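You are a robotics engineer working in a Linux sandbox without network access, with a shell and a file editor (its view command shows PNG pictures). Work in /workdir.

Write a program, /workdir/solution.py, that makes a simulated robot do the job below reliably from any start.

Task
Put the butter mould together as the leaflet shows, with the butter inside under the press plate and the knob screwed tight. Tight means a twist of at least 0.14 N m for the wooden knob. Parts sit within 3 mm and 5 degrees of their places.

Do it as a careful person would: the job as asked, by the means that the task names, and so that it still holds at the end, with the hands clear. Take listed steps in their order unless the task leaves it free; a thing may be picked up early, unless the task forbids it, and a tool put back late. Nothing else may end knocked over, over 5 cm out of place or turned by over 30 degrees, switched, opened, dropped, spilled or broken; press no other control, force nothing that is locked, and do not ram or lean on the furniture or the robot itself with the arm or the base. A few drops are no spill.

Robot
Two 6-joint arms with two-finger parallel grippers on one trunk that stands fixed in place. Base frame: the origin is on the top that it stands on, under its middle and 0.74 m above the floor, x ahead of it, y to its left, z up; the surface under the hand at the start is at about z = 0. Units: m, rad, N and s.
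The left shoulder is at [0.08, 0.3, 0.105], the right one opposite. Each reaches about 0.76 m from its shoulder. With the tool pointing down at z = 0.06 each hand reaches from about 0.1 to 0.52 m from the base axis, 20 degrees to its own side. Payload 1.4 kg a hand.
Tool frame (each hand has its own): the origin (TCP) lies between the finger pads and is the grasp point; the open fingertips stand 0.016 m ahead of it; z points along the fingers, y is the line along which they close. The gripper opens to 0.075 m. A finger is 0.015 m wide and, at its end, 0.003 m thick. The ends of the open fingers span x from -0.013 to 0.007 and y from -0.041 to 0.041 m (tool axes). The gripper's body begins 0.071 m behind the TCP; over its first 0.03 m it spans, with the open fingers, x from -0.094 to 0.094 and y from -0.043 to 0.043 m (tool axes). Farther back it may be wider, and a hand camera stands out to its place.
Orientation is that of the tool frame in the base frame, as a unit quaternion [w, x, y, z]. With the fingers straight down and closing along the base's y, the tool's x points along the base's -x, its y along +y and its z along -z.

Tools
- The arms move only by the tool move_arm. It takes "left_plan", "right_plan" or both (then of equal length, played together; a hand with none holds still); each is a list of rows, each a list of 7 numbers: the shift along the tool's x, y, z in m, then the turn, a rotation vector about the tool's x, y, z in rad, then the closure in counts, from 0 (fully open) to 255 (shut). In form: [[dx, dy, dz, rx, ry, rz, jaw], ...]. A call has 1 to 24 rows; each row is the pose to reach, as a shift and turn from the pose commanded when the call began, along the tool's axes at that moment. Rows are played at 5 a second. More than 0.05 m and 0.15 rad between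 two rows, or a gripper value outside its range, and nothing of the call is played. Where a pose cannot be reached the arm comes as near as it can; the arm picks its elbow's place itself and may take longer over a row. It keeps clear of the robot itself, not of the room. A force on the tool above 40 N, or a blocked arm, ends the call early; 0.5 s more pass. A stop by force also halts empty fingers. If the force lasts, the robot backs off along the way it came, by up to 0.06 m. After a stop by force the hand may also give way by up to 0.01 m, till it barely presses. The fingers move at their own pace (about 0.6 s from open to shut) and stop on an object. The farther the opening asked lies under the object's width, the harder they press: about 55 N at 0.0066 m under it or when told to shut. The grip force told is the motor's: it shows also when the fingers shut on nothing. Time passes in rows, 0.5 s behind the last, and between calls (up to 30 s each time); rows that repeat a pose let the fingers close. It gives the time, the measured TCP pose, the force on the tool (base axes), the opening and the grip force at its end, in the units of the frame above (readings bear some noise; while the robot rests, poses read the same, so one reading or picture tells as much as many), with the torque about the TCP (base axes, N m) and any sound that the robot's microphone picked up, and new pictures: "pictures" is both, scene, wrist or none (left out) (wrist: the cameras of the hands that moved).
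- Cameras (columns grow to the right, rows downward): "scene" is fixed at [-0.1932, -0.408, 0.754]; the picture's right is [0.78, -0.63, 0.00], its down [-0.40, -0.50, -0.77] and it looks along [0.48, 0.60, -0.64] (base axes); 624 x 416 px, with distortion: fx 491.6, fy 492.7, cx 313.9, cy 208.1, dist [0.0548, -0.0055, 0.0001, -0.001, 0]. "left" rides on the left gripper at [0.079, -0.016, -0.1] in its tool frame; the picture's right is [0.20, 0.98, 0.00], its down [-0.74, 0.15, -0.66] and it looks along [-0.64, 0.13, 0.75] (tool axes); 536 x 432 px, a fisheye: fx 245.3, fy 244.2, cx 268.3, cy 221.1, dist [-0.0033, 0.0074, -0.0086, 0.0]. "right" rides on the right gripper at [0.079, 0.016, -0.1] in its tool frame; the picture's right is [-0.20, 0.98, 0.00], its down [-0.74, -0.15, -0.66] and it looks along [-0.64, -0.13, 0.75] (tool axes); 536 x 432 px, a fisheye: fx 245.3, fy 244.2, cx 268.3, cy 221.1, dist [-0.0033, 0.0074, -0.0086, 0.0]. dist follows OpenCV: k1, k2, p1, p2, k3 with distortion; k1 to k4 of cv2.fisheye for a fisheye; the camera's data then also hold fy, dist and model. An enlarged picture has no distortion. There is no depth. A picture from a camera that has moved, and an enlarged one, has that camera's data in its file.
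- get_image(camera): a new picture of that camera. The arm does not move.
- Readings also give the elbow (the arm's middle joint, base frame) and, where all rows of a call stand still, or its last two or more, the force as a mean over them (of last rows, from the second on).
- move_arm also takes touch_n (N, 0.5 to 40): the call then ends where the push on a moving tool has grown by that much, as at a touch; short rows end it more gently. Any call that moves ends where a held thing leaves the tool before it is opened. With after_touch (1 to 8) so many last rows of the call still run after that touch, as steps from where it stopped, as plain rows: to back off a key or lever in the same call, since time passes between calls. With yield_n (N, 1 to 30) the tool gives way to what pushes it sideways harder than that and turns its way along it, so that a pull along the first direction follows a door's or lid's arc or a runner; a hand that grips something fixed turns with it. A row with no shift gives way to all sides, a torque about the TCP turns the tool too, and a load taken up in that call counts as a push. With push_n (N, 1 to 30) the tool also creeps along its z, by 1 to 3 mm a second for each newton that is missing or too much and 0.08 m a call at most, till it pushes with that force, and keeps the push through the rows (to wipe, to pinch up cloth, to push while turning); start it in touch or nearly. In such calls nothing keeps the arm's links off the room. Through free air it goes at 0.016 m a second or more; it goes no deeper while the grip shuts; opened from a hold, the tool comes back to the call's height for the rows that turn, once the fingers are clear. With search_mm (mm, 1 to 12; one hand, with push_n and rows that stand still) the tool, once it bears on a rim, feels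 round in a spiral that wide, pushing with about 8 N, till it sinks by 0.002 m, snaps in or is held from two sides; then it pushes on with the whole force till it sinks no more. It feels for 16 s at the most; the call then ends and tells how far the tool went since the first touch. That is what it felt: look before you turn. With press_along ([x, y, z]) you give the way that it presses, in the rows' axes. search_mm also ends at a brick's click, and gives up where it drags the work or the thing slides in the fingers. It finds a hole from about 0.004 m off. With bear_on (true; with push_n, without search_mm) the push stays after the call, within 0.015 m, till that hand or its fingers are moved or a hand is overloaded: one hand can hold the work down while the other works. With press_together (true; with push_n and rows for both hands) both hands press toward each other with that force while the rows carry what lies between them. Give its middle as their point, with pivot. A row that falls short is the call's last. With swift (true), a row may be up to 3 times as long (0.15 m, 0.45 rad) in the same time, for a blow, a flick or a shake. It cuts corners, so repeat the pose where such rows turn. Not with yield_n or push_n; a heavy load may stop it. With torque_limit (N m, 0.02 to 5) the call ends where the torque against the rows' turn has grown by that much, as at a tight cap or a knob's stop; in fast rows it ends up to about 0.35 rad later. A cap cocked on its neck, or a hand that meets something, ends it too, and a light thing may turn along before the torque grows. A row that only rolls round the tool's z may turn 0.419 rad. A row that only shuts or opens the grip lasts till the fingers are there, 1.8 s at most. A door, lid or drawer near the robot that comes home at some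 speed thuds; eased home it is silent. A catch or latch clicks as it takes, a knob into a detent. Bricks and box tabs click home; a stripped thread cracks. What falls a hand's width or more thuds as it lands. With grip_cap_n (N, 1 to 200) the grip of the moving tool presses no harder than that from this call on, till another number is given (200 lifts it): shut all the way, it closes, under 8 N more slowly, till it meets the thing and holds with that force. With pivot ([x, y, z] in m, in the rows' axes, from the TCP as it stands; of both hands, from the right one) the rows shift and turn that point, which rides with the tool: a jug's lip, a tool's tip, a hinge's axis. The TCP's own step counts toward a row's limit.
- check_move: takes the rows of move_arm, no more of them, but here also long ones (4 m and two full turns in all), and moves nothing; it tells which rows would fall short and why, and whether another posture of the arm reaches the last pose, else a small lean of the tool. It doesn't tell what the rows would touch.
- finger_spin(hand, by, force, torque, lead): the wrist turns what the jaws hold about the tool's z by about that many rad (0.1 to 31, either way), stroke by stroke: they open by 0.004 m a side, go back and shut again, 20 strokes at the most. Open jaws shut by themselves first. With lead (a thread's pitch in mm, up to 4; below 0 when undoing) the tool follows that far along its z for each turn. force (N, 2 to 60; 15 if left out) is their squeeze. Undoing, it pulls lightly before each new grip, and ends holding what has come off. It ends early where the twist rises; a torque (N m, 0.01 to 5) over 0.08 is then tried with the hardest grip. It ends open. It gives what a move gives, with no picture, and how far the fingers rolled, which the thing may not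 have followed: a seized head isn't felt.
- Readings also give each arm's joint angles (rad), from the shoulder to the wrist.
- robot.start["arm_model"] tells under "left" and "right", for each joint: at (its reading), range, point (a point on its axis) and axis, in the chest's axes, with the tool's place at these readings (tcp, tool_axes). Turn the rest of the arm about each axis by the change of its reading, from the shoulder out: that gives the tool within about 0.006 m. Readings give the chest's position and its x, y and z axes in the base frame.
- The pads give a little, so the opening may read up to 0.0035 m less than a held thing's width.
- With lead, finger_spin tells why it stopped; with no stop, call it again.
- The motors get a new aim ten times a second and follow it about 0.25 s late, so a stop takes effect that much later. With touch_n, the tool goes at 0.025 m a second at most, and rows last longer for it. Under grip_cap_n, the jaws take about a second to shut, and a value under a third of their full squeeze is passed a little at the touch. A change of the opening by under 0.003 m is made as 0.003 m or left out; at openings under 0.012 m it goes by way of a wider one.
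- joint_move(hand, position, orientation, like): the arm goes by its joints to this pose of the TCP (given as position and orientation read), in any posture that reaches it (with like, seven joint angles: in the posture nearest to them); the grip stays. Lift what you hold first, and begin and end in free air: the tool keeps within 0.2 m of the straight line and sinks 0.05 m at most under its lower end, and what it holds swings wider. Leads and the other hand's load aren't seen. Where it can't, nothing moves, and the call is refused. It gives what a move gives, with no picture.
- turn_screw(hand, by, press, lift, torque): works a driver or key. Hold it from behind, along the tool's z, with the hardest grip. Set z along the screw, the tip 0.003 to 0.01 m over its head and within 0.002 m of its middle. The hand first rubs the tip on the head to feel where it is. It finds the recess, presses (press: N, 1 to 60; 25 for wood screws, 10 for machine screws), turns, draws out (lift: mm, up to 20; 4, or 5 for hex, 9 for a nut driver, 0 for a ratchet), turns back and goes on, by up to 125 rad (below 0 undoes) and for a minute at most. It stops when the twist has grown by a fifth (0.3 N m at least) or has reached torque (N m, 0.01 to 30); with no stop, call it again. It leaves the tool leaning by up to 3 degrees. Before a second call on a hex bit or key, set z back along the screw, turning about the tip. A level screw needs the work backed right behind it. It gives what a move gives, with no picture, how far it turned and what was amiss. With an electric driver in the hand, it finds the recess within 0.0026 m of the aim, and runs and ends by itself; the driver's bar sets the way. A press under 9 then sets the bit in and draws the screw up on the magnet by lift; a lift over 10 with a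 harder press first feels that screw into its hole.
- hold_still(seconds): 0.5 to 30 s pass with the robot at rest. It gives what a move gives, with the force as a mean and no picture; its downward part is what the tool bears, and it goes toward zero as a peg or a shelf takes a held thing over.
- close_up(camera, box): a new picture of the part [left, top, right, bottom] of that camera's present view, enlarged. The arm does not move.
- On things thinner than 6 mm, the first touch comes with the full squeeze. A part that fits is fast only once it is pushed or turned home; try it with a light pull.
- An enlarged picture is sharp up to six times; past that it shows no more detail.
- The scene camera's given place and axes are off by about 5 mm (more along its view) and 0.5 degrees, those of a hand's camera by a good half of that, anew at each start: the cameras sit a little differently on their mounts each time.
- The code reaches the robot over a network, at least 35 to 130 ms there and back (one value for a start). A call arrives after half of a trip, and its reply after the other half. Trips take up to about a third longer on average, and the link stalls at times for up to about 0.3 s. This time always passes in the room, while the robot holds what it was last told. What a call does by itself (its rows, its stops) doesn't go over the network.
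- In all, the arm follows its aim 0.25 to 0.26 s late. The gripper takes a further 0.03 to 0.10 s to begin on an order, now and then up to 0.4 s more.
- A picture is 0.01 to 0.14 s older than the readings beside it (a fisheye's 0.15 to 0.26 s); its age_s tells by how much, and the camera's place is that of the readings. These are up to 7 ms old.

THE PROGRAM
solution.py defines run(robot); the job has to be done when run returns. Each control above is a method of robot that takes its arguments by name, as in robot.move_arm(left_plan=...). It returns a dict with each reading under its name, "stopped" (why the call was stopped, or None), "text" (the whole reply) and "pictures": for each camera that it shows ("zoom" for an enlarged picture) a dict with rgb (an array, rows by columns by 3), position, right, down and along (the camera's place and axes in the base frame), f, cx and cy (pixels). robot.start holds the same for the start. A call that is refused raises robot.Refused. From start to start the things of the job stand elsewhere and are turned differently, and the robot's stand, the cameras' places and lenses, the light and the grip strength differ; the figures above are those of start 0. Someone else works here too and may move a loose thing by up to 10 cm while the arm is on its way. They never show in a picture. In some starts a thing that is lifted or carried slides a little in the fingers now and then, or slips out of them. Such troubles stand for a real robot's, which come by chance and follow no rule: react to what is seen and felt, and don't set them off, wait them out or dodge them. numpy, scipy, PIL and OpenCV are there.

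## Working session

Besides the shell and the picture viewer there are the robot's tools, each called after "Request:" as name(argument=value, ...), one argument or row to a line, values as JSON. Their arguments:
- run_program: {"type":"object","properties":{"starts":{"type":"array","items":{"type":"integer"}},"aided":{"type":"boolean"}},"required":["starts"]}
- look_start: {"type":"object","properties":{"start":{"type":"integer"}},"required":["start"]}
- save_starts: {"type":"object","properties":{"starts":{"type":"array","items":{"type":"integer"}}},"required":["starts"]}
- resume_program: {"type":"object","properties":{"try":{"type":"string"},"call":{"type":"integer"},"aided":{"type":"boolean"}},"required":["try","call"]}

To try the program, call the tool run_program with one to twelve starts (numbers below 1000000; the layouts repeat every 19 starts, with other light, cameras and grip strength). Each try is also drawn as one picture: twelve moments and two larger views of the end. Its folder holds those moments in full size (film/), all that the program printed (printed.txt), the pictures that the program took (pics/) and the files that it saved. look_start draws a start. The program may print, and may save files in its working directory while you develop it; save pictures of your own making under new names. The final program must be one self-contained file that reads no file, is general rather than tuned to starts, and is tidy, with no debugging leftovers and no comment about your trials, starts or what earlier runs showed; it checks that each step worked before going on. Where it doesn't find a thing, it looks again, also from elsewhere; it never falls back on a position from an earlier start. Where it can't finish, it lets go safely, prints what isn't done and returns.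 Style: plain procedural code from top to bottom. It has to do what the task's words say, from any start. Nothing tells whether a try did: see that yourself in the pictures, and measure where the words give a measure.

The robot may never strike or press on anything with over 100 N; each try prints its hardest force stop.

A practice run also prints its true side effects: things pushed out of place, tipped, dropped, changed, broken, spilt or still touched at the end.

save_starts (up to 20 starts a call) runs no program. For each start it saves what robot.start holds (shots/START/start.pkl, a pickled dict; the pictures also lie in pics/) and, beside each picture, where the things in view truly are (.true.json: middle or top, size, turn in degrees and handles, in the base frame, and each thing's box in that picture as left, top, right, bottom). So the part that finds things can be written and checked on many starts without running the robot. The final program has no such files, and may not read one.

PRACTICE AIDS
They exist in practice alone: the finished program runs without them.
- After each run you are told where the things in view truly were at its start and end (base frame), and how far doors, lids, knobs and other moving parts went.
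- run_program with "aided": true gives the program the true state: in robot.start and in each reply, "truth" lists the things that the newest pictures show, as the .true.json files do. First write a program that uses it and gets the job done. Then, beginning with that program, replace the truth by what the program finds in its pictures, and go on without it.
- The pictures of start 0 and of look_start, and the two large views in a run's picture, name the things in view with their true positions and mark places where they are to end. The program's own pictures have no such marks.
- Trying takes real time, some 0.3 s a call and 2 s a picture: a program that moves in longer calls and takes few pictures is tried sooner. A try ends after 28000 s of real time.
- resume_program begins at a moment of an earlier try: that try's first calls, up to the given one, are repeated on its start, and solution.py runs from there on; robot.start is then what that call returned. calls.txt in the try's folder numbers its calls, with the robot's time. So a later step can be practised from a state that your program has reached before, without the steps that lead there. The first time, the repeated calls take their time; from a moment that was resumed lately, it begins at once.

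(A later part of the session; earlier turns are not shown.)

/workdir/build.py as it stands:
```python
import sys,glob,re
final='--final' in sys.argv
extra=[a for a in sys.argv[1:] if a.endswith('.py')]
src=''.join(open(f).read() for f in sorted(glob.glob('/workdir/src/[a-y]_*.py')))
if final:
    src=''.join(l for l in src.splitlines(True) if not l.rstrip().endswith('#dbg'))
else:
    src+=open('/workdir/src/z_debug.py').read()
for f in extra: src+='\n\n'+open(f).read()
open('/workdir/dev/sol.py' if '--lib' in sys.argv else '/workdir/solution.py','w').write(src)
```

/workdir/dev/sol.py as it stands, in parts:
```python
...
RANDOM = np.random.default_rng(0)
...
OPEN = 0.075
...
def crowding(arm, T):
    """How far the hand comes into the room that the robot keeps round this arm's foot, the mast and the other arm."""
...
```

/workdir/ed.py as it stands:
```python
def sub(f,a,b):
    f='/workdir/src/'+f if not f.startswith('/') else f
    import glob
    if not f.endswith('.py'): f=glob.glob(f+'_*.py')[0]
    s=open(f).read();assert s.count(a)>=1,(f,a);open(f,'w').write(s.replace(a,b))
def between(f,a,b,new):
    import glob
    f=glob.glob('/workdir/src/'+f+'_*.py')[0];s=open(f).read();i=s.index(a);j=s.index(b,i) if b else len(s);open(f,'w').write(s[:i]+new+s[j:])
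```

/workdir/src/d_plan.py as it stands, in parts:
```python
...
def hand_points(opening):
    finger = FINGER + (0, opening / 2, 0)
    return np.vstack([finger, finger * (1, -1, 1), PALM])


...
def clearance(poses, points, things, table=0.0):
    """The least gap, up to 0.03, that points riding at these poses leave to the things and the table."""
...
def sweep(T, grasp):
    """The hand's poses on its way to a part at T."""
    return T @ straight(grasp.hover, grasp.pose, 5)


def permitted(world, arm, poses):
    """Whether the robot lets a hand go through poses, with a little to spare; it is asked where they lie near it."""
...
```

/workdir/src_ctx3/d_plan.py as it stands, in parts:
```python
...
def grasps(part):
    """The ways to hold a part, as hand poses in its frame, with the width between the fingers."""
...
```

```bash
cd /workdir && cat src/g_task.py
```

```text
# ---------------------------------------------------------------- picking up

def in_plane(T):
    """The share of a small step in the tool frame that a part can make between the fingers."""
    return from_step(to_step(T) * (1, 0, 1, 0, 1, 0))


def squeeze(world, arm, part, grasp):
    """Shuts the fingers on a part, on the butter only as far as it takes to carry it; tells whether they hold it."""
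    if part.kind != 'butter':
        set_fingers(world, arm, 0, grip_cap_n=200)
        print('  width', arm.width, arm.force)  #dbg
        return abs(arm.width - grasp.width + 0.001) < 0.0035
    for depth in (0.0028, 0.004, 0.0055):
        # The fingers close in steps of a millimetre, and press most evenly when aimed just short of a step.
        set_fingers(world, arm, arm.width - round(arm.width - grasp.width + depth, 3) + 0.32 * MM)
        print('  width', arm.width, arm.force)  #dbg
        if arm.force > 2.8:
            return True
        set_fingers(world, arm, grasp.opening)
    return False


def take(world, arm, part, grasp):
    """Brings the open fingers round a part by sight, and shuts them on it."""
    arm.opening = grasp.opening
    hover, goal = grasp.skew @ grasp.hover, grasp.skew @ grasp.pose
    settle(world, arm, way_to(arm, part.pose @ hover))
    for attempt in range(3):
        view = close_view(world, arm, part)
        if not attempt:
            check_ends(world, view, part.on if part.on and part.on is not world.mould else part)
        if part.on:
            refit(world, view, part.on)
        if not refit(world, view, part):
            raise lose(part)
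        if not part.checked and turned_otherwise(world, view, part):
            raise Trouble(f'the {part.kind} lies another way round')
        if np.linalg.norm((part.pose @ hover - hand_pose(arm))[:3, 3]) < 0.004:
            break
        settle(world, arm, part.pose @ hover, 0.008)
    way = sweep(part.pose @ grasp.skew, grasp)
    feel(world, arm, way)
    if refit(world, close_view(world, arm, part), part):
        _, aside, ahead = (inv(hand_pose(arm)) @ part.pose @ goal)[:3, 3]
        print('  short', mmdeg(inv(hand_pose(arm)) @ part.pose @ goal), end='')  #dbg
        if abs(aside) > 0.0015 or ahead > 0.002:
            feel(world, arm, part.pose @ goal)
        print('  then', mmdeg(inv(hand_pose(arm)) @ part.pose @ goal), 'skew %.1f' % np.linalg.norm(to_step(grasp.skew)[3:]))  #dbg
        grip = in_plane(inv(hand_pose(arm)) @ part.pose @ grasp.pose) @ inv(grasp.pose)
        if squeeze(world, arm, part, grasp):
            arm.holds, arm.grasp, arm.grip = part, grasp, grip
            part.on = part.floor = None
            return
        set_fingers(world, arm, grasp.opening)
    feel(world, arm, way[::-1])
    raise lose(part)


def see_load(world, arm):
    """Measures how the part sits in the hand, where it may have slid; gives the view."""
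    part = arm.holds
    view = look(world, arm)
    hand = hand_pose(arm)
    guess = hand @ in_plane(arm.grip @ arm.grasp.pose) @ inv(arm.grasp.pose)
    points = moved(guess, part.shape['point'])
    reach = moved(arm.grip, part.shape['point'])[:, 0]
    enlarge(world, view, points[reach > reach.max() - 0.02])
    enlarge(world, view, points[reach > 0], 220)
    across = abs(arm.grip[1, :3]) > 0.7
    doubt = spread(np.where(across, 0.5, 3), np.where(across, 3, 0.3))
    keep('load', view, part.kind, guess, standing(world, part))  #dbg
    slides = [np.zeros(6)] + [spread((x, 0, z), (0, tilt, 0)) for x, z, tilt in
                              ((8, 0, 0), (-8, 0, 0), (0, 8, 0), (0, 0, 8), (0, 0, -8))]
    fits = [fit(view, part.shape, hand @ from_step(slide) @ inv(hand) @ guess, doubt, standing(world, part))
            for slide in slides]
    found = fits[np.argmax([found['match'] + weakest(found) + 0.1 * (k == 0) for k, found in enumerate(fits)])]
    print('  load %.2f' % found['match'], '' if found is fits[0] else 'SLID(%.2f)' % fits[0]['match'], mmdeg(inv(hand) @ found['pose'] @ arm.grasp.pose), end='')  #dbg
    relocate(world, part, found['pose'])
    return view


def recover(world, arm):
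    """After a broken-off step, opens fingers that have shut on nothing to carry, and draws the arm off the robot."""
    if not arm.holds and arm.force > 1.2:
        set_fingers(world, arm, min(OPEN, arm.width + 0.01))
    if arm.halted:
        arm.halted = False
        for ahead, aside, up in ((1, 0, 4), (0, 0, 4), (2.5, 0, 4), (4, 0, 3), (2, -2, 3), (2, 2, 3), (4, 0, 0)):
            aims = straight(arm.aim, shift(*np.array([ahead, aside * arm.side, up]) / 100) @ arm.aim, 7)[1:]
            if 'fall short' not in world.robot.check_move(**plan_of(arm, aims))['text']:
                print('ESCAPE', ahead, aside, up)  #dbg
                play(world, arm, aims)
                break


def let_go(world, arm, room=0.014):
    """Opens the fingers by this much and draws them off the part."""
    arm.holds = None
    set_fingers(world, arm, min(OPEN, arm.width + room))
    away = (hand_pose(arm) @ inv(arm.grasp.pose))[:3, :3] @ (arm.grasp.hover - arm.grasp.pose)[:3, 3]
    feel(world, arm, [lifted(arm, shift(*share * away) @ hand_pose(arm), 0) for share in np.linspace(0.15, 1.1, 7)])


def hand_over(world, plan):
    """Holds the part out, and lets the other hand take it from the top."""
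    giver, part = plan.arm, plan.arm.holds
    follow(world, giver, way_to(giver, plan.meeting @ inv(giver.grip)))
    see_load(world, giver)
    settle(world, giver, plan.meeting @ inv(giver.grip), 0.008)
    take(world, partner(world, giver), part, plan.second)
    let_go(world, giver, 0.02)
    rest(world, giver)


# ---------------------------------------------------------------- putting down

WALLS = combined([(SHAPES[kind], T) for kind in ('side', 'end', 'clamp') for T in PLACES[kind]])


def plate_sunk(world, view, knob, place):
    """By how much more than at a light touch the knob presses the plate down into the butter."""
    seat = world.mould.pose @ shift(*place[:2, 3]) @ PLACES['plate'][0]
    others = [(knob.shape, knob.pose), (WALLS, world.mould.pose)]
    found = fit(view, SHAPES['plate'], seat, spread((1, 1, 3), (0.5, 0.5, 0.7)), others)
    print(' plate', mmdeg(inv(seat) @ found['pose'])[:3], end='')  #dbg
    return max(0, (seat - found['pose'])[2, 3] - MM)


def see_work(world, arm, place):
    """Measures the held part and the mould in one view; gives the part's pose against its place."""
    view = see_load(world, arm)
    if not refit(world, view, world.mould):
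        raise lose(world.mould)
    off = inv(world.mould.pose @ place) @ arm.holds.pose
    if arm.holds.kind == 'knob':
        off = shift(z=plate_sunk(world, view, arm.holds, place)) @ off
    print(' off', mmdeg(off), true_height(world, arm.holds, place))  #dbg
    keep('work', view, arm.holds.kind, world.mould.shape, world.mould.pose, place, arm.holds.pose, world.robot.truth)  #dbg
    snap(view, [(arm.holds.shape, arm.holds.pose), (world.mould.shape, world.mould.pose)], 'work_' + arm.holds.kind)  #dbg
    return off


def line_up(world, arm, place, start):
    """Brings the held part to the start of its way in, by sight."""
    corners = arm.holds.shape['corners']
    for _ in range(3):
        goal = within_reach(world, arm, place, start)[0]
        settle(world, arm, world.mould.pose @ place @ goal @ inv(arm.grip), 0.005)
        if abs(moved(see_work(world, arm, place), corners) - moved(goal, corners)).max() < 0.004:
            return


def ease(world, arm, place, poses):
    """Takes the held part through poses against its place."""
    feel(world, arm, world.mould.pose @ place @ within_reach(world, arm, place, poses) @ inv(arm.grip))


def proud(part, off):
    """How high (mm) the highest corner of a part stands over its place."""
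    corners = part.shape['corners']
    return (moved(off, corners) - corners)[:, 2].max() / MM


def sinking(top, bottom):
    """The poses, row by row, of a part that is lowered in its guides with a slight shake."""
    rows = np.arange(1, 19)
    heights = np.interp(rows, (0, 15), (top, bottom))
    return flat(0.7 * MM * np.sin(rows * np.pi / 2), MM * np.sin(rows * np.pi / 3), heights, 0)


def centre(world, arm, place):
    """Nudges the held part, which no guides hold to its place, till it is seen to hang right over it."""
    for _ in range(14):
        miss = moved(see_work(world, arm, place), arm.holds.shape['middle']) * (1, 1, 0)
        print('  miss', miss * 1e3)  #dbg
        if np.linalg.norm(miss) < 0.7 * MM:
            return
        nudge = (world.mould.pose @ place)[:3, :3] @ np.clip(-0.7 * miss, -MM, MM)
        play(world, arm, np.array([shift(*nudge) @ arm.aim] * 2))


def insert(world, arm, place):
    """Feels the held part into its place, and lets go of it."""
    part = arm.holds
    _, found_way, bottom, _ = HEIGHTS[part.kind]
    way = entry(part, arm.grasp.pose)
    over = within_reach(world, arm, place, shift(z=0.005) @ way[0])[0]
    settle(world, arm, way_to(arm, lifted(arm, world.mould.pose @ place @ over @ inv(arm.grip), sag(arm))))
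    see_work(world, arm, place)
    for aside in (0, 0, 1, -1, 1.5, -1.5):
        line_up(world, arm, place, way[0])
        ease(world, arm, place, shift(y=aside * MM) @ way)
        off = see_work(world, arm, place)
        print('TRIAL', part.kind, proud(part, off) < found_way, '%.1f' % proud(part, off), mmdeg(off), true_height(world, part, place))  #dbg
        if proud(part, off) < found_way:
            if way[-1, 2, 3] > (bottom + 1) * MM:
                ease(world, arm, place, sinking(way[-1, 2, 3], bottom * MM))
            if part.kind == 'butter':
                centre(world, arm, place)
            let_go(world, arm, 0.006 if part.kind == 'clamp' else 0.01)
            part.pose, part.on = shift(z=0.008 * (part.kind == 'knob')) @ world.mould.pose @ place, world.mould
            return
        follow(world, arm, lifted(arm, hand_pose(arm), max(way[0, 2, 3] + 0.002 - off[2, 3], 0)), 0.005)
    raise Trouble(f'the {part.kind} does not go into its place')


def set_down(world, arm):
    """Stands the held part on a free spot, or lays it there if it is not held for that."""
    part, grasp = arm.holds, arm.grasp
    rest(world, partner(world, arm))
    held_side_up = max(QUARTER_TURNS, key=lambda R: R[2] @ (grasp.hover - grasp.pose)[:, 3])
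    for lying in (np.eye(4), levelled(part, held_side_up, 0)):
        spots, onward = free_spots(world, part, lying)
        index = cheapest(effort(world, spots, [grasp])[HANDS.index(arm.hand), 0] + onward,
                         lambda k: has_room(world, part, spots[k], grasp, grasp.opening))
        if index:
            spot = spots[index]
            follow(world, arm, way_to(arm, shift(z=0.02 + sag(arm)) @ spot @ inv(arm.grip)))
            see_load(world, arm)
            settle(world, arm, shift(z=0.012) @ spot @ inv(arm.grip), 0.005)
            feel(world, arm, straight(shift(z=0.012), shift(z=-0.004), 9) @ spot @ inv(arm.grip))
            let_go(world, arm)
            part.pose, part.floor, part.checked = righted(part, levelled(part, spot, 0)), 0.0, False
            print('\nSET DOWN', part.kind, spot[:3, 3] * 1e3, true_near(world, part, spot))  #dbg
            return
    raise Trouble(f'there is no room to set the {part.kind} down')


def lower_till_touch(world, arm):
    """Lowers the held part till it bears on what lies under it."""
    height = moved(arm.holds.pose, arm.holds.shape['corners'])[:, 2].min()
    way = straight(hand_pose(arm), shift(z=-height) @ hand_pose(arm), 20)
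    play(world, arm, paced(arm, readings_at(arm, way), 0.005), touch_n=10)


def bring(world, part):
    """Takes a part to one of its places, or else into the hand that is to stand it up elsewhere."""
    plan = plan_for(world, part)
    arm = plan.arm
    print('pick', part.kind, arm.hand, 'pitch %.1f' % np.arccos(-.9999 * (part.pose @ plan.grasp.pose)[2, 2]), 'width', plan.grasp.width, 'handover' if plan.second else 'relay' if plan.place is None else '')  #dbg
    rest(world, partner(world, arm))
    take(world, arm, part, plan.grasp)
    follow(world, arm, lifted(arm, hand_pose(arm), 0.02), 0.005)
    if plan.second:
        hand_over(world, plan)
    if plan.place is not None:
        insert(world, arm, plan.place)


def inspect(world, arm, part, place):
    """Measures a part that lies at its place; gives its pose against that place."""
    view = close_view(world, arm, part)
    enlarge(world, view, part.pose[:3, 3], 250)
    part.on, part.floor = world.mould, None
    if not refit(world, view, world.mould):
        raise lose(world.mould)
    loose = part.kind in ('side', 'knob')
    doubt = spread((2, 1.5, 3), (1, 2, 0.7)) if loose else spread((0.1, 1, 3), (0.3, 0.3, 0.7))
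    guess = part.pose if loose else shift(z=(part.pose - world.mould.pose @ place)[2, 3]) @ world.mould.pose @ place
    found = fit(view, part.shape, guess, doubt, standing(world, part))
    off = inv(world.mould.pose @ place) @ found['pose']
    print('\nINSPECT', part.kind, '%.2f' % found['match'], found['count'], '%.1f' % proud(part, off), mmdeg(off), true_height(world, part, place))  #dbg
    keep('insp', view, part.kind, world.mould.shape, world.mould.pose, place, part.pose, world.robot.truth)  #dbg
    snap(view, [(part.shape, found['pose']), (world.mould.shape, world.mould.pose)], 'insp_' + part.kind)  #dbg
    if found['match'] < SEEN:
        raise lose(part)
    part.pose = found['pose']
    if part.kind == 'side' and turned_otherwise(world, view, part):
        raise Trouble('the side stands the wrong way round')
    return off


# ---------------------------------------------------------------- screwing the knob on

PITCH = 0.00125
TWIST = 0.3  # N m: well over what counts as tight, and well under what turns the mould on the table
STEP = 0.13


def longest_stroke(world, knob):
    """The arm, and the hand's poses against the knob, that turn it clockwise by the most at a time."""
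    best = (0, None, None)
    grasps = [grasp for grasp in usual_grasps(knob) if grasp.pose[1, 1] > 0.999]
    for arm, grasp in itertools.product(world.arms, grasps):
        poses = turn(2, -np.arange(0, 4 * np.pi, STEP)) @ grasp.pose
        room = slack(arm, flat(*knob.pose[:2, 3], world.mould.pose[2, 3] + 0.102, 0) @ poses)
        for fine, rows in itertools.groupby(range(len(poses)), (room > 0.05).item):
            rows = list(rows)[:25]
            worth = fine * len(rows) * (1 - 0.5 * np.arccos(-grasp.pose[2, 2]))
            if worth > best[0]:
                best = (worth, arm, poses[rows])
    if best[0] < 4:
        raise Trouble('neither hand can turn the knob')
    return best[1:]


def screw(world, knob, place):
    """Turns the knob down its stud, stroke by stroke, till it is tight; false if it doesn't catch the thread."""
    arm, stroke = longest_stroke(world, knob)
    print('stroke', arm.hand, len(stroke), np.arccos(-stroke[0, 2, 2]))  #dbg
    rest(world, partner(world, arm))
    arm.opening = 0.05
    at, stops = len(stroke) // 2, 0
    settle(world, arm, way_to(arm, lifted(arm, flat(*knob.pose[:3, 3], 0) @ stroke[at], 0.04)))
    height = inspect(world, arm, knob, place)[2, 3]
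    seat = flat(*knob.pose[:2, 3], (world.mould.pose @ place)[2, 3], 0)
    follow(world, arm, shift(z=height) @ seat @ stroke[at], 0.008)
    for strokes_left in reversed(range(round(110 / (STEP * len(stroke))))):
        poses = shift(z=height) @ seat @ stroke
        follow(world, arm, poses[at::-1])
        set_fingers(world, arm, 0, grip_cap_n=35)
        if abs(arm.width - 0.031) > 0.005:
            set_fingers(world, arm, 0.05)
            break
        if stops:
            poses = np.vstack([between(arm, a, b, 0.045) for a, b in zip(poses[:6], poses[1:])])
        reply = play(world, arm, forward(arm, readings_at(arm, shift(z=-0.002) @ poses[1:])), torque_limit=TWIST)
        at = np.argmin(abs(joints_at(arm, seat @ stroke)[:, 5] - arm.joints[5]))
        set_fingers(world, arm, 0.05)
        height = max(0, height - at * STEP / (2 * np.pi) * PITCH)
        stops = stops + 1 if 'torque' in (reply['stopped'] or '') else 0
        print('  turned', at, stops, '%.1f' % (height / MM), reply[arm.hand + '_ft_torque'])  #dbg
        if stops == 2:
            break
    follow(world, arm, [lifted(arm, hand_pose(arm), rise) for rise in (0.015, 0.03, 0.04)], 0.006)
    knob.pose = shift(z=height) @ seat
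    height = proud(knob, inspect(world, arm, knob, place))
    if not strokes_left and not stops and height > 6.5:
        return False
    if stops < 2 or height > 4:
        raise Trouble('the knob is not tight')
    return True


# ---------------------------------------------------------------- the job

def accept(world, part):
    """If a part lies at one of its places, checks it from near, and makes it a piece of the mould if it is home."""
    places, corners = turns_of(world, part.kind), part.shape['corners']
    gaps = np.linalg.norm(moved(world.mould.pose @ places, corners) - moved(part.pose, corners), axis=-1).max(1)
    if gaps.min() > 0.015 or part.kind == 'clamp' and not part.on:
        return False
    place = places[gaps.argmin()]
    arm = min(world.arms, key=lambda arm: np.linalg.norm((hand_pose(arm) - part.pose)[:3, 3]))
    if np.linalg.norm((hand_pose(arm) - part.pose)[:2, 3]) > 0.03 or not part.on:
        grasps = usual_grasps(part)
        costs = effort(world, world.mould.pose @ place, [SimpleNamespace(pose=g.pose, hover=g.pose) for g in grasps])
        a, g, _ = np.unravel_index(costs.argmin(), costs.shape)
        arm = world.arms[a]
        rest(world, partner(world, arm))
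        follow(world, arm, way_to(arm, lifted(arm, part.pose @ grasps[g].pose, CARRY + 0.01, hand_points(arm.width))))
    off = inspect(world, arm, part, place)
    if proud(part, off) > HEIGHTS[part.kind][3] or np.hypot(*off[:2, 3]) > 0.012:
        return False
    if part.kind == 'knob' and not screw(world, part, place):
        return False
    seated = place @ shift(*off[:2, 3]) if part.kind in ('butter', 'plate') else place
    if part.kind == 'plate':
        world.places['knob'] = [shift(*seated[:2, 3]) @ PLACES['knob'][0]]
    world.things = [thing for thing in world.things if thing is not part]
    world.places[part.kind] = [T for T in world.places[part.kind] if np.linalg.norm((T - place)[:3, 3]) > 0.01]
    world.mould.shape = combined([(world.mould.shape, np.eye(4)), (part.shape, seated)])
    return True


def next_step(world, kind):
    """Does the next thing that it takes to get a part of this kind into the mould."""
    part = next(thing for thing in world.things if thing.kind == kind)
    holders = [arm for arm in world.arms if arm.holds]
    for arm in world.arms:
        recover(world, arm)
    if world.mould.lost:
        seek(world, world.mould)
    elif holders:
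        set_down(world, holders[0])
    elif part.lost or part.blocked:
        seek(world, part)
    elif not accept(world, part):
        bring(world, part)


def went_well(step, world, *arguments):
    """Carries out a step; tells whether it went through."""
    try:
        step(world, *arguments)
    except (Trouble, world.robot.Refused, np.linalg.LinAlgError) as trouble:
        print(f'Trouble: {trouble}.')
        world.troubles += 1
        checkpoint(world, 'trouble%d' % world.robot.n, quiet=True) if hasattr(world.robot, 'n') else 0  #dbg
        return False
    return True


def assemble(world):
    """Puts the parts in, in the leaflet's order; gives up on a part after too many tries."""
    for kind in PLACES:
        for left in range(len(world.places[kind]), 0, -1):
            world.troubles = 0
            checkpoint(world, kind + str(left), quiet=True)  #dbg
            for step in itertools.count():
                if len(world.places[kind]) < left:
                    break
                if world.troubles > LIMIT[0]: raise Trouble('limit')  #dbg
                if world.troubles > 10 or step > 30:
                    raise Trouble(f'the {kind} could not be put in')
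                went_well(next_step, world, kind)


def stand_down(world):
    """Leaves both hands empty and out of the way."""
    for arm in world.arms:
        for step in (set_down, set_down, lower_till_touch, let_go):
            if arm.holds:
                went_well(step, world, arm)
        went_well(recover, world, arm)
        went_well(rest, world, arm)


def make_world(robot):
    return SimpleNamespace(robot=robot, arms=[make_arm(robot.start, hand) for hand in HANDS], things=[],
                           places=dict(PLACES), troubles=0)


def run(robot):
    robot = Counted(robot)  #dbg
    world = make_world(robot)
    if went_well(survey, world) or went_well(survey, world):
        take_stock(world)
        went_well(assemble, world)
    stand_down(world)
    undone = [f'{kind} ({len(places)})' for kind, places in world.places.items() if places]
    print('Not done: ' + ', '.join(undone) if undone else 'The mould is together and the knob is tight.')
```

```bash
cd /workdir && PYTHONPATH=. python3 - <<'EOF'
from ed import sub
sub('d', '''    """Whether the robot lets a hand go through poses, with a little to spare; it is asked where they lie near it."""
    if not crowding(arm, poses).any():
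        return True
''', '''    """Asks the robot whether it lets a hand go through poses that lie near its own body, with a little to spare."""
''')
sub('d', '''    for g in np.nonzero(np.isfinite(costs).any(0))[0]:
        grasp = grasps[g]
        way = sweep(part.pose @ grasp.skew, grasp)
        for room in (0.02, 0.008):
            grasp.opening = min(OPEN, grasp.width + room)
            gap = clearance(way, hand_points(grasp.opening), things, -0.003) + brush
            if gap > 0.001:
                break
        costs[:, g] += 0.001 / gap + 0.008 / room + RANDOM.uniform(0, 0.3 * world.troubles) if gap > 0.001 else np.inf
        for arm, cost in zip(world.arms, costs):
            if np.isfinite(cost[g]) and not permitted(world, arm, way):
                cost[g] = np.inf
''', '''    for g in np.nonzero(np.isfinite(costs).any(0))[0]:
        grasp = grasps[g]
        grasp.way = sweep(part.pose @ grasp.skew, grasp)
        for room in (0.02, 0.008):
            grasp.opening = min(OPEN, grasp.width + room)
            gap = clearance(grasp.way, hand_points(grasp.opening), things, -0.003) + brush
            if gap > 0.001:
                break
        costs[:, g] += 0.001 / gap + 0.008 / room + RANDOM.uniform(0, 0.3 * world.troubles) if gap > 0.001 else np.inf
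    for arm, cost in zip(world.arms, costs):
        crowded = [g for g in np.argsort(cost) if np.isfinite(cost[g]) and crowding(arm, grasps[g].way).any()]
        for rank, g in enumerate(crowded):
            if rank >= 20 or not permitted(world, arm, grasps[g].way):
                cost[g] = np.inf
''')
EOF
grep -n "def crowding" -A16 src/*.py; grep -n "def way_to" -A22 src/*.py; grep -n "def plan_of" -A12 src/*.py; grep -n "def readings_at" -A14 src/*.py; cat dev/resume.txt; cat dev/x_resume.py | head -60; ls runs | tail -8
```

```text
src/c_arm.py:100:def crowding(arm, T):
src/c_arm.py-101-    """How far the hand comes into the room that the robot keeps round this arm's foot, the mast and the other arm."""
src/c_arm.py-102-    balls = moved(T, BALLS)
src/c_arm.py-103-    own = (0.12, 0.16, 0) - np.linalg.norm(balls - arm.points[0], axis=-1)
src/c_arm.py-104-    mast = (0.15, 0.22, 0.185) - np.hypot(balls[..., 0] + 0.118, np.maximum(balls[..., 1] * arm.side, 0))
src/c_arm.py-105-    other = (0.1, 0.155, 0.165) - np.linalg.norm(balls[..., :2] - arm.points[0, :2] * (1, -1), axis=-1)
src/c_arm.py-106-    return np.max([own, mast, other], (0, -1), initial=0)
src/e_move.py:107:def way_to(arm, T):
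src/e_move.py-108-    """Poses that bring the hand, with its load, to T by way of the carrying height."""
src/e_move.py-109-    points = hand_points(max(arm.width, arm.opening))
src/e_move.py-110-    if arm.holds:
src/e_move.py-111-        points = np.vstack([points, moved(arm.grip, arm.holds.shape['corners'])])
src/e_move.py-112-    return route(arm, hand_pose(arm), T, points, CARRY + sag(arm))
src/e_move.py-113-
src/e_move.py-114-
src/e_move.py-115-def rest(world, arm):
src/e_move.py-116-    """Takes an arm out of the way."""
src/e_move.py-117-    T = station(arm, *REST)
src/e_move.py-118-    if np.linalg.norm((hand_pose(arm) - T)[:3, 3]) > 0.03:
src/e_move.py-119-        follow(world, arm, way_to(arm, T))
src/e_move.py-120-
src/e_move.py-121-
src/e_move.py-122-def partner(world, arm):
src/e_move.py-123-    return next(other for other in world.arms if other is not arm)
src/e_move.py-124-
src/e_move.py-125-
src/e_move.py-126-def look(world, arm):
src/e_move.py-127-    """A view from the hand's camera."""
src/e_move.py-128-    picture = world.robot.get_image(camera=arm.hand)['pictures'][arm.hand]
src/e_move.py-129-    arm.joints = backward(arm, camera_pose(picture) @ inv(arm.given_mount))
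src/e_move.py:22:def plan_of(arm, aims):
src/e_move.py-23-    """The rows that take an arm through tool poses, as the readings have them."""
src/e_move.py-24-    jaw = round(255 * (1 - arm.opening / OPEN))
src/e_move.py-25-    return {arm.hand + '_plan': [[*map(float, to_step(T)), jaw] for T in inv(arm.aim) @ aims]}
src/e_move.py-26-
src/e_move.py-27-
src/e_move.py-28-def play(world, arm, aims, **options):
src/e_move.py-29-    """Plays rows of tool poses, as the readings have them; arm.aim keeps the one that was last commanded."""
src/e_move.py-30-    for _ in range(len(aims) // 24 + 4):
src/e_move.py-31-        chunk = aims[:24]
src/e_move.py-32-        reply = world.robot.move_arm(**plan_of(arm, chunk), **options)
src/e_move.py-33-        stopped = reply['stopped'] or ''
src/e_move.py-34-        gone, shortfall = (np.linalg.norm((read_pose(reply, arm.hand) - T)[:3, 3])
src/e_move.py:56:def readings_at(arm, poses):
src/e_move.py-57-    """The joint readings at hand poses."""
src/e_move.py-58-    joints = joints_at(arm, np.reshape(poses, (-1, 4, 4)))
src/e_move.py-59-    allowed = np.clip(joints, *arm.limits.T)
src/e_move.py-60-    if not (abs(joints - allowed) < 0.08).all():
src/e_move.py-61-        raise Trouble('the way is out of reach')
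src/e_move.py-62-    return allowed
src/e_move.py-63-
src/e_move.py-64-
src/e_move.py-65-def paced(arm, joints, stride):
src/e_move.py-66-    """Rows that follow a path of joint readings, at most stride and 0.14 rad apart."""
src/e_move.py-67-    rows, aims = [arm.aim], forward(arm, joints)
src/e_move.py-68-    while len(aims):
src/e_move.py-69-        ahead = np.array([to_step(T) for T in inv(rows[-1]) @ aims])
src/e_move.py-70-        sizes = np.maximum(np.linalg.norm(ahead[:, :3], axis=1) / stride, np.linalg.norm(ahead[:, 3:], axis=1) / 0.14)
087_start0/clamp2 2
@logged
def run(robot):
    KEEP[0]=True;LIMIT[0]=6
    world,=restore(robot,open('/workdir/dev/resume.txt').read().split()[0])
    for arm in world.arms:
        arm.force=robot.start[arm.hand+'_finger_force']
        if arm.holds and not hasattr(arm.grasp,'skew'): arm.grasp.skew=np.eye(4)
    n=int(open('/workdir/dev/resume.txt').read().split()[1]);left=lambda:sum(map(len,world.places.values()));goal=left()-n
    world.troubles=0
    while left()>max(goal,0) and world.troubles<6:
        went_well(next_step,world,next(k for k in PLACES if world.places[k]))
    stand_down(world)
    print('left',left(),'troubles',world.troubles,file=sys.__stdout__)
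105_start135
105_start136
105_start137
105_start138
105_start139
106_start129
109_start0
110_start129
```

```bash
cd /workdir && ls runs/087_start0 | head -30; grep -n "def checkpoint" -A16 dev/*.py src/*.py | head -40; head -20 runs/109_start0/printed.txt; head -5 runs/109_start0/calls.txt; tail -3 runs/109_start0/calls.txt; grep -n -i "checkpoint\|clamp2" runs/087_start0/printed.txt | head
```

```text
butter1.pkl
calls.txt
clamp1.pkl
clamp2.pkl
end1.pkl
end2.pkl
film
film.png
full.txt
k013_seek.pkl
k014_seek.pkl
k065_seek.pkl
k066_seek.pkl
k071_seek.pkl
k072_seek.pkl
knob1.pkl
pics
plate1.pkl
printed.txt
side1.pkl
side2.pkl
solution.py
trouble199.pkl
trouble205.pkl
trouble346.pkl
trouble393.pkl
trouble93.pkl
v001_refit_side .jpg
v002_refit_side.jpg
v003_refit_side.jpg
dev/sol.py:2050:def checkpoint(world,name,*more,quiet=False):
dev/sol.py-2051-    r=world.robot;world.robot=None
dev/sol.py-2052-    for a in world.arms: a.lens={k:v for k,v in a.lens.items() if k not in('tints','light','materials')}
dev/sol.py-2053-    pickle.dump((r.n,world,*more),open(name+'.pkl','wb'));world.robot=r
dev/sol.py-2054-    print('CHECKPOINT',name,r.n,file=sys.stdout if quiet else sys.__stdout__)
dev/sol.py-2055-def restore(robot,path):
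dev/sol.py-2056-    n,world,*more=pickle.load(open('/workdir/runs/'+path+'.pkl','rb'));world.robot=Counted(robot,n)
dev/sol.py-2057-    for a in world.arms: a.barred=getattr(a,'barred',np.empty((0,6)));a.halted=getattr(a,'halted',False)
dev/sol.py-2058-    for t in world.things: t.blocked=getattr(t,'blocked',False)
dev/sol.py-2059-    return (world,*more)
dev/sol.py-2060-def true_height(world,part,place):
dev/sol.py-2061-    P=world.mould.pose@place;z=place[2,3]
dev/sol.py-2062-    return [('true %.0f'%((t['foot_top_z'][0]-z)*1e3),t.get('tilt')) for t in world.robot.truth if part.kind in t['name'] and 'holder' not in t['name'] and 'dish' not in t['name'] and np.linalg.norm(t['centre'][:2]-P[:2,3])<.025]
dev/sol.py-2063-def logged(f):
dev/sol.py-2064-    def run(robot):
dev/sol.py-2065-        out=sys.stdout;sys.stdout=open('full.txt','w',buffering=1)
dev/sol.py-2066-        try: f(robot)
--
src/z_debug.py:39:def checkpoint(world,name,*more,quiet=False):
src/z_debug.py-40-    r=world.robot;world.robot=None
src/z_debug.py-41-    for a in world.arms: a.lens={k:v for k,v in a.lens.items() if k not in('tints','light','materials')}
src/z_debug.py-42-    pickle.dump((r.n,world,*more),open(name+'.pkl','wb'));world.robot=r
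src/z_debug.py-43-    print('CHECKPOINT',name,r.n,file=sys.stdout if quiet else sys.__stdout__)
src/z_debug.py-44-def restore(robot,path):
src/z_debug.py-45-    n,world,*more=pickle.load(open('/workdir/runs/'+path+'.pkl','rb'));world.robot=Counted(robot,n)
src/z_debug.py-46-    for a in world.arms: a.barred=getattr(a,'barred',np.empty((0,6)));a.halted=getattr(a,'halted',False)
src/z_debug.py-47-    for t in world.things: t.blocked=getattr(t,'blocked',False)
src/z_debug.py-48-    return (world,*more)
src/z_debug.py-49-def true_height(world,part,place):
src/z_debug.py-50-    P=world.mould.pose@place;z=place[2,3]
src/z_debug.py-51-    return [('true %.0f'%((t['foot_top_z'][0]-z)*1e3),t.get('tilt')) for t in world.robot.truth if part.kind in t['name'] and 'holder' not in t['name'] and 'dish' not in t['name'] and np.linalg.norm(t['centre'][:2]-P[:2,3])<.025]
src/z_debug.py-52-def logged(f):
src/z_debug.py-53-    def run(robot):
src/z_debug.py-54-        out=sys.stdout;sys.stdout=open('full.txt','w',buffering=1)
src/z_debug.py-55-        try: f(robot)
left 3 troubles 0
1 3.6 s move_arm
2 5.3 s move_arm
3 5.4 s get_image
4 9.9 s move_arm
5 9.9 s get_image
288 581.2 s close_up
289 581.3 s close_up
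290 585.5 s move_arm
```

```bash
cd /workdir && python3 build.py --final && python3 dev/lint.py solution.py; awk 'length>120' solution.py; diff final_v3.py solution.py; cp solution.py final_v4.py; cp final_v3.py solution.py
```

```text
dups ['T', 'x']
unused ['run']
long []
929a930,940
> def permitted(world, arm, poses):
>     """Asks the robot whether it lets a hand go through poses that lie near its own body, with a little to spare."""
>     spare = flat(*np.array([(1, 0, -1, 0), (0, 1, 0, -1)]) * 0.004 / (1 + world.troubles), 0, 0)
>     try:
>         way = way_to(arm, poses[0])
>         joints = readings_at(arm, np.vstack([way[::len(way) // 16 + 1], poses[[0, -1]], spare @ poses[-1]]))
>     except Trouble:
>         return False
>     return 'would meet' not in world.robot.check_move(**plan_of(arm, forward(arm, joints)))['text']
> 
> 
939a951
>         grasp.way = sweep(part.pose @ grasp.skew, grasp)
942c954
<             gap = clearance(sweep(part.pose @ grasp.skew, grasp), hand_points(grasp.opening), things, -0.003) + brush
---
>             gap = clearance(grasp.way, hand_points(grasp.opening), things, -0.003) + brush
945a958,962
>     for arm, cost in zip(world.arms, costs):
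>         crowded = [g for g in np.argsort(cost) if np.isfinite(cost[g]) and crowding(arm, grasps[g].way).any()]
>         for rank, g in enumerate(crowded):
>             if rank >= 20 or not permitted(world, arm, grasps[g].way):
>                 cost[g] = np.inf
1686a1704,1714
> WALLS = combined([(SHAPES[kind], T) for kind in ('side', 'end', 'clamp') for T in PLACES[kind]])
> 
> 
> def plate_sunk(world, view, knob, place):
>     """By how much more than at a light touch the knob presses the plate down into the butter."""
>     seat = world.mould.pose @ shift(*place[:2, 3]) @ PLACES['plate'][0]
>     others = [(knob.shape, knob.pose), (WALLS, world.mould.pose)]
>     found = fit(view, SHAPES['plate'], seat, spread((1, 1, 3), (0.5, 0.5, 0.7)), others)
>     return max(0, (seat - found['pose'])[2, 3] - MM)
> 
> 
1692a1721,1722
>     if arm.holds.kind == 'knob':
>         off = shift(z=plate_sunk(world, view, arm.holds, place)) @ off
```

```bash
cd /workdir && grep CHECKPOINT runs/087_start0/full.txt | head -20; cp final_v4.py solution.py
```

```text
CHECKPOINT side2 35
CHECKPOINT side1 63
CHECKPOINT trouble93 93
CHECKPOINT end2 138
CHECKPOINT end1 166
CHECKPOINT clamp2 194
CHECKPOINT trouble199 199
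CHECKPOINT trouble205 205
CHECKPOINT clamp1 235
CHECKPOINT butter1 286
CHECKPOINT plate1 341
CHECKPOINT trouble346 346
CHECKPOINT trouble393 393
CHECKPOINT knob1 438
```

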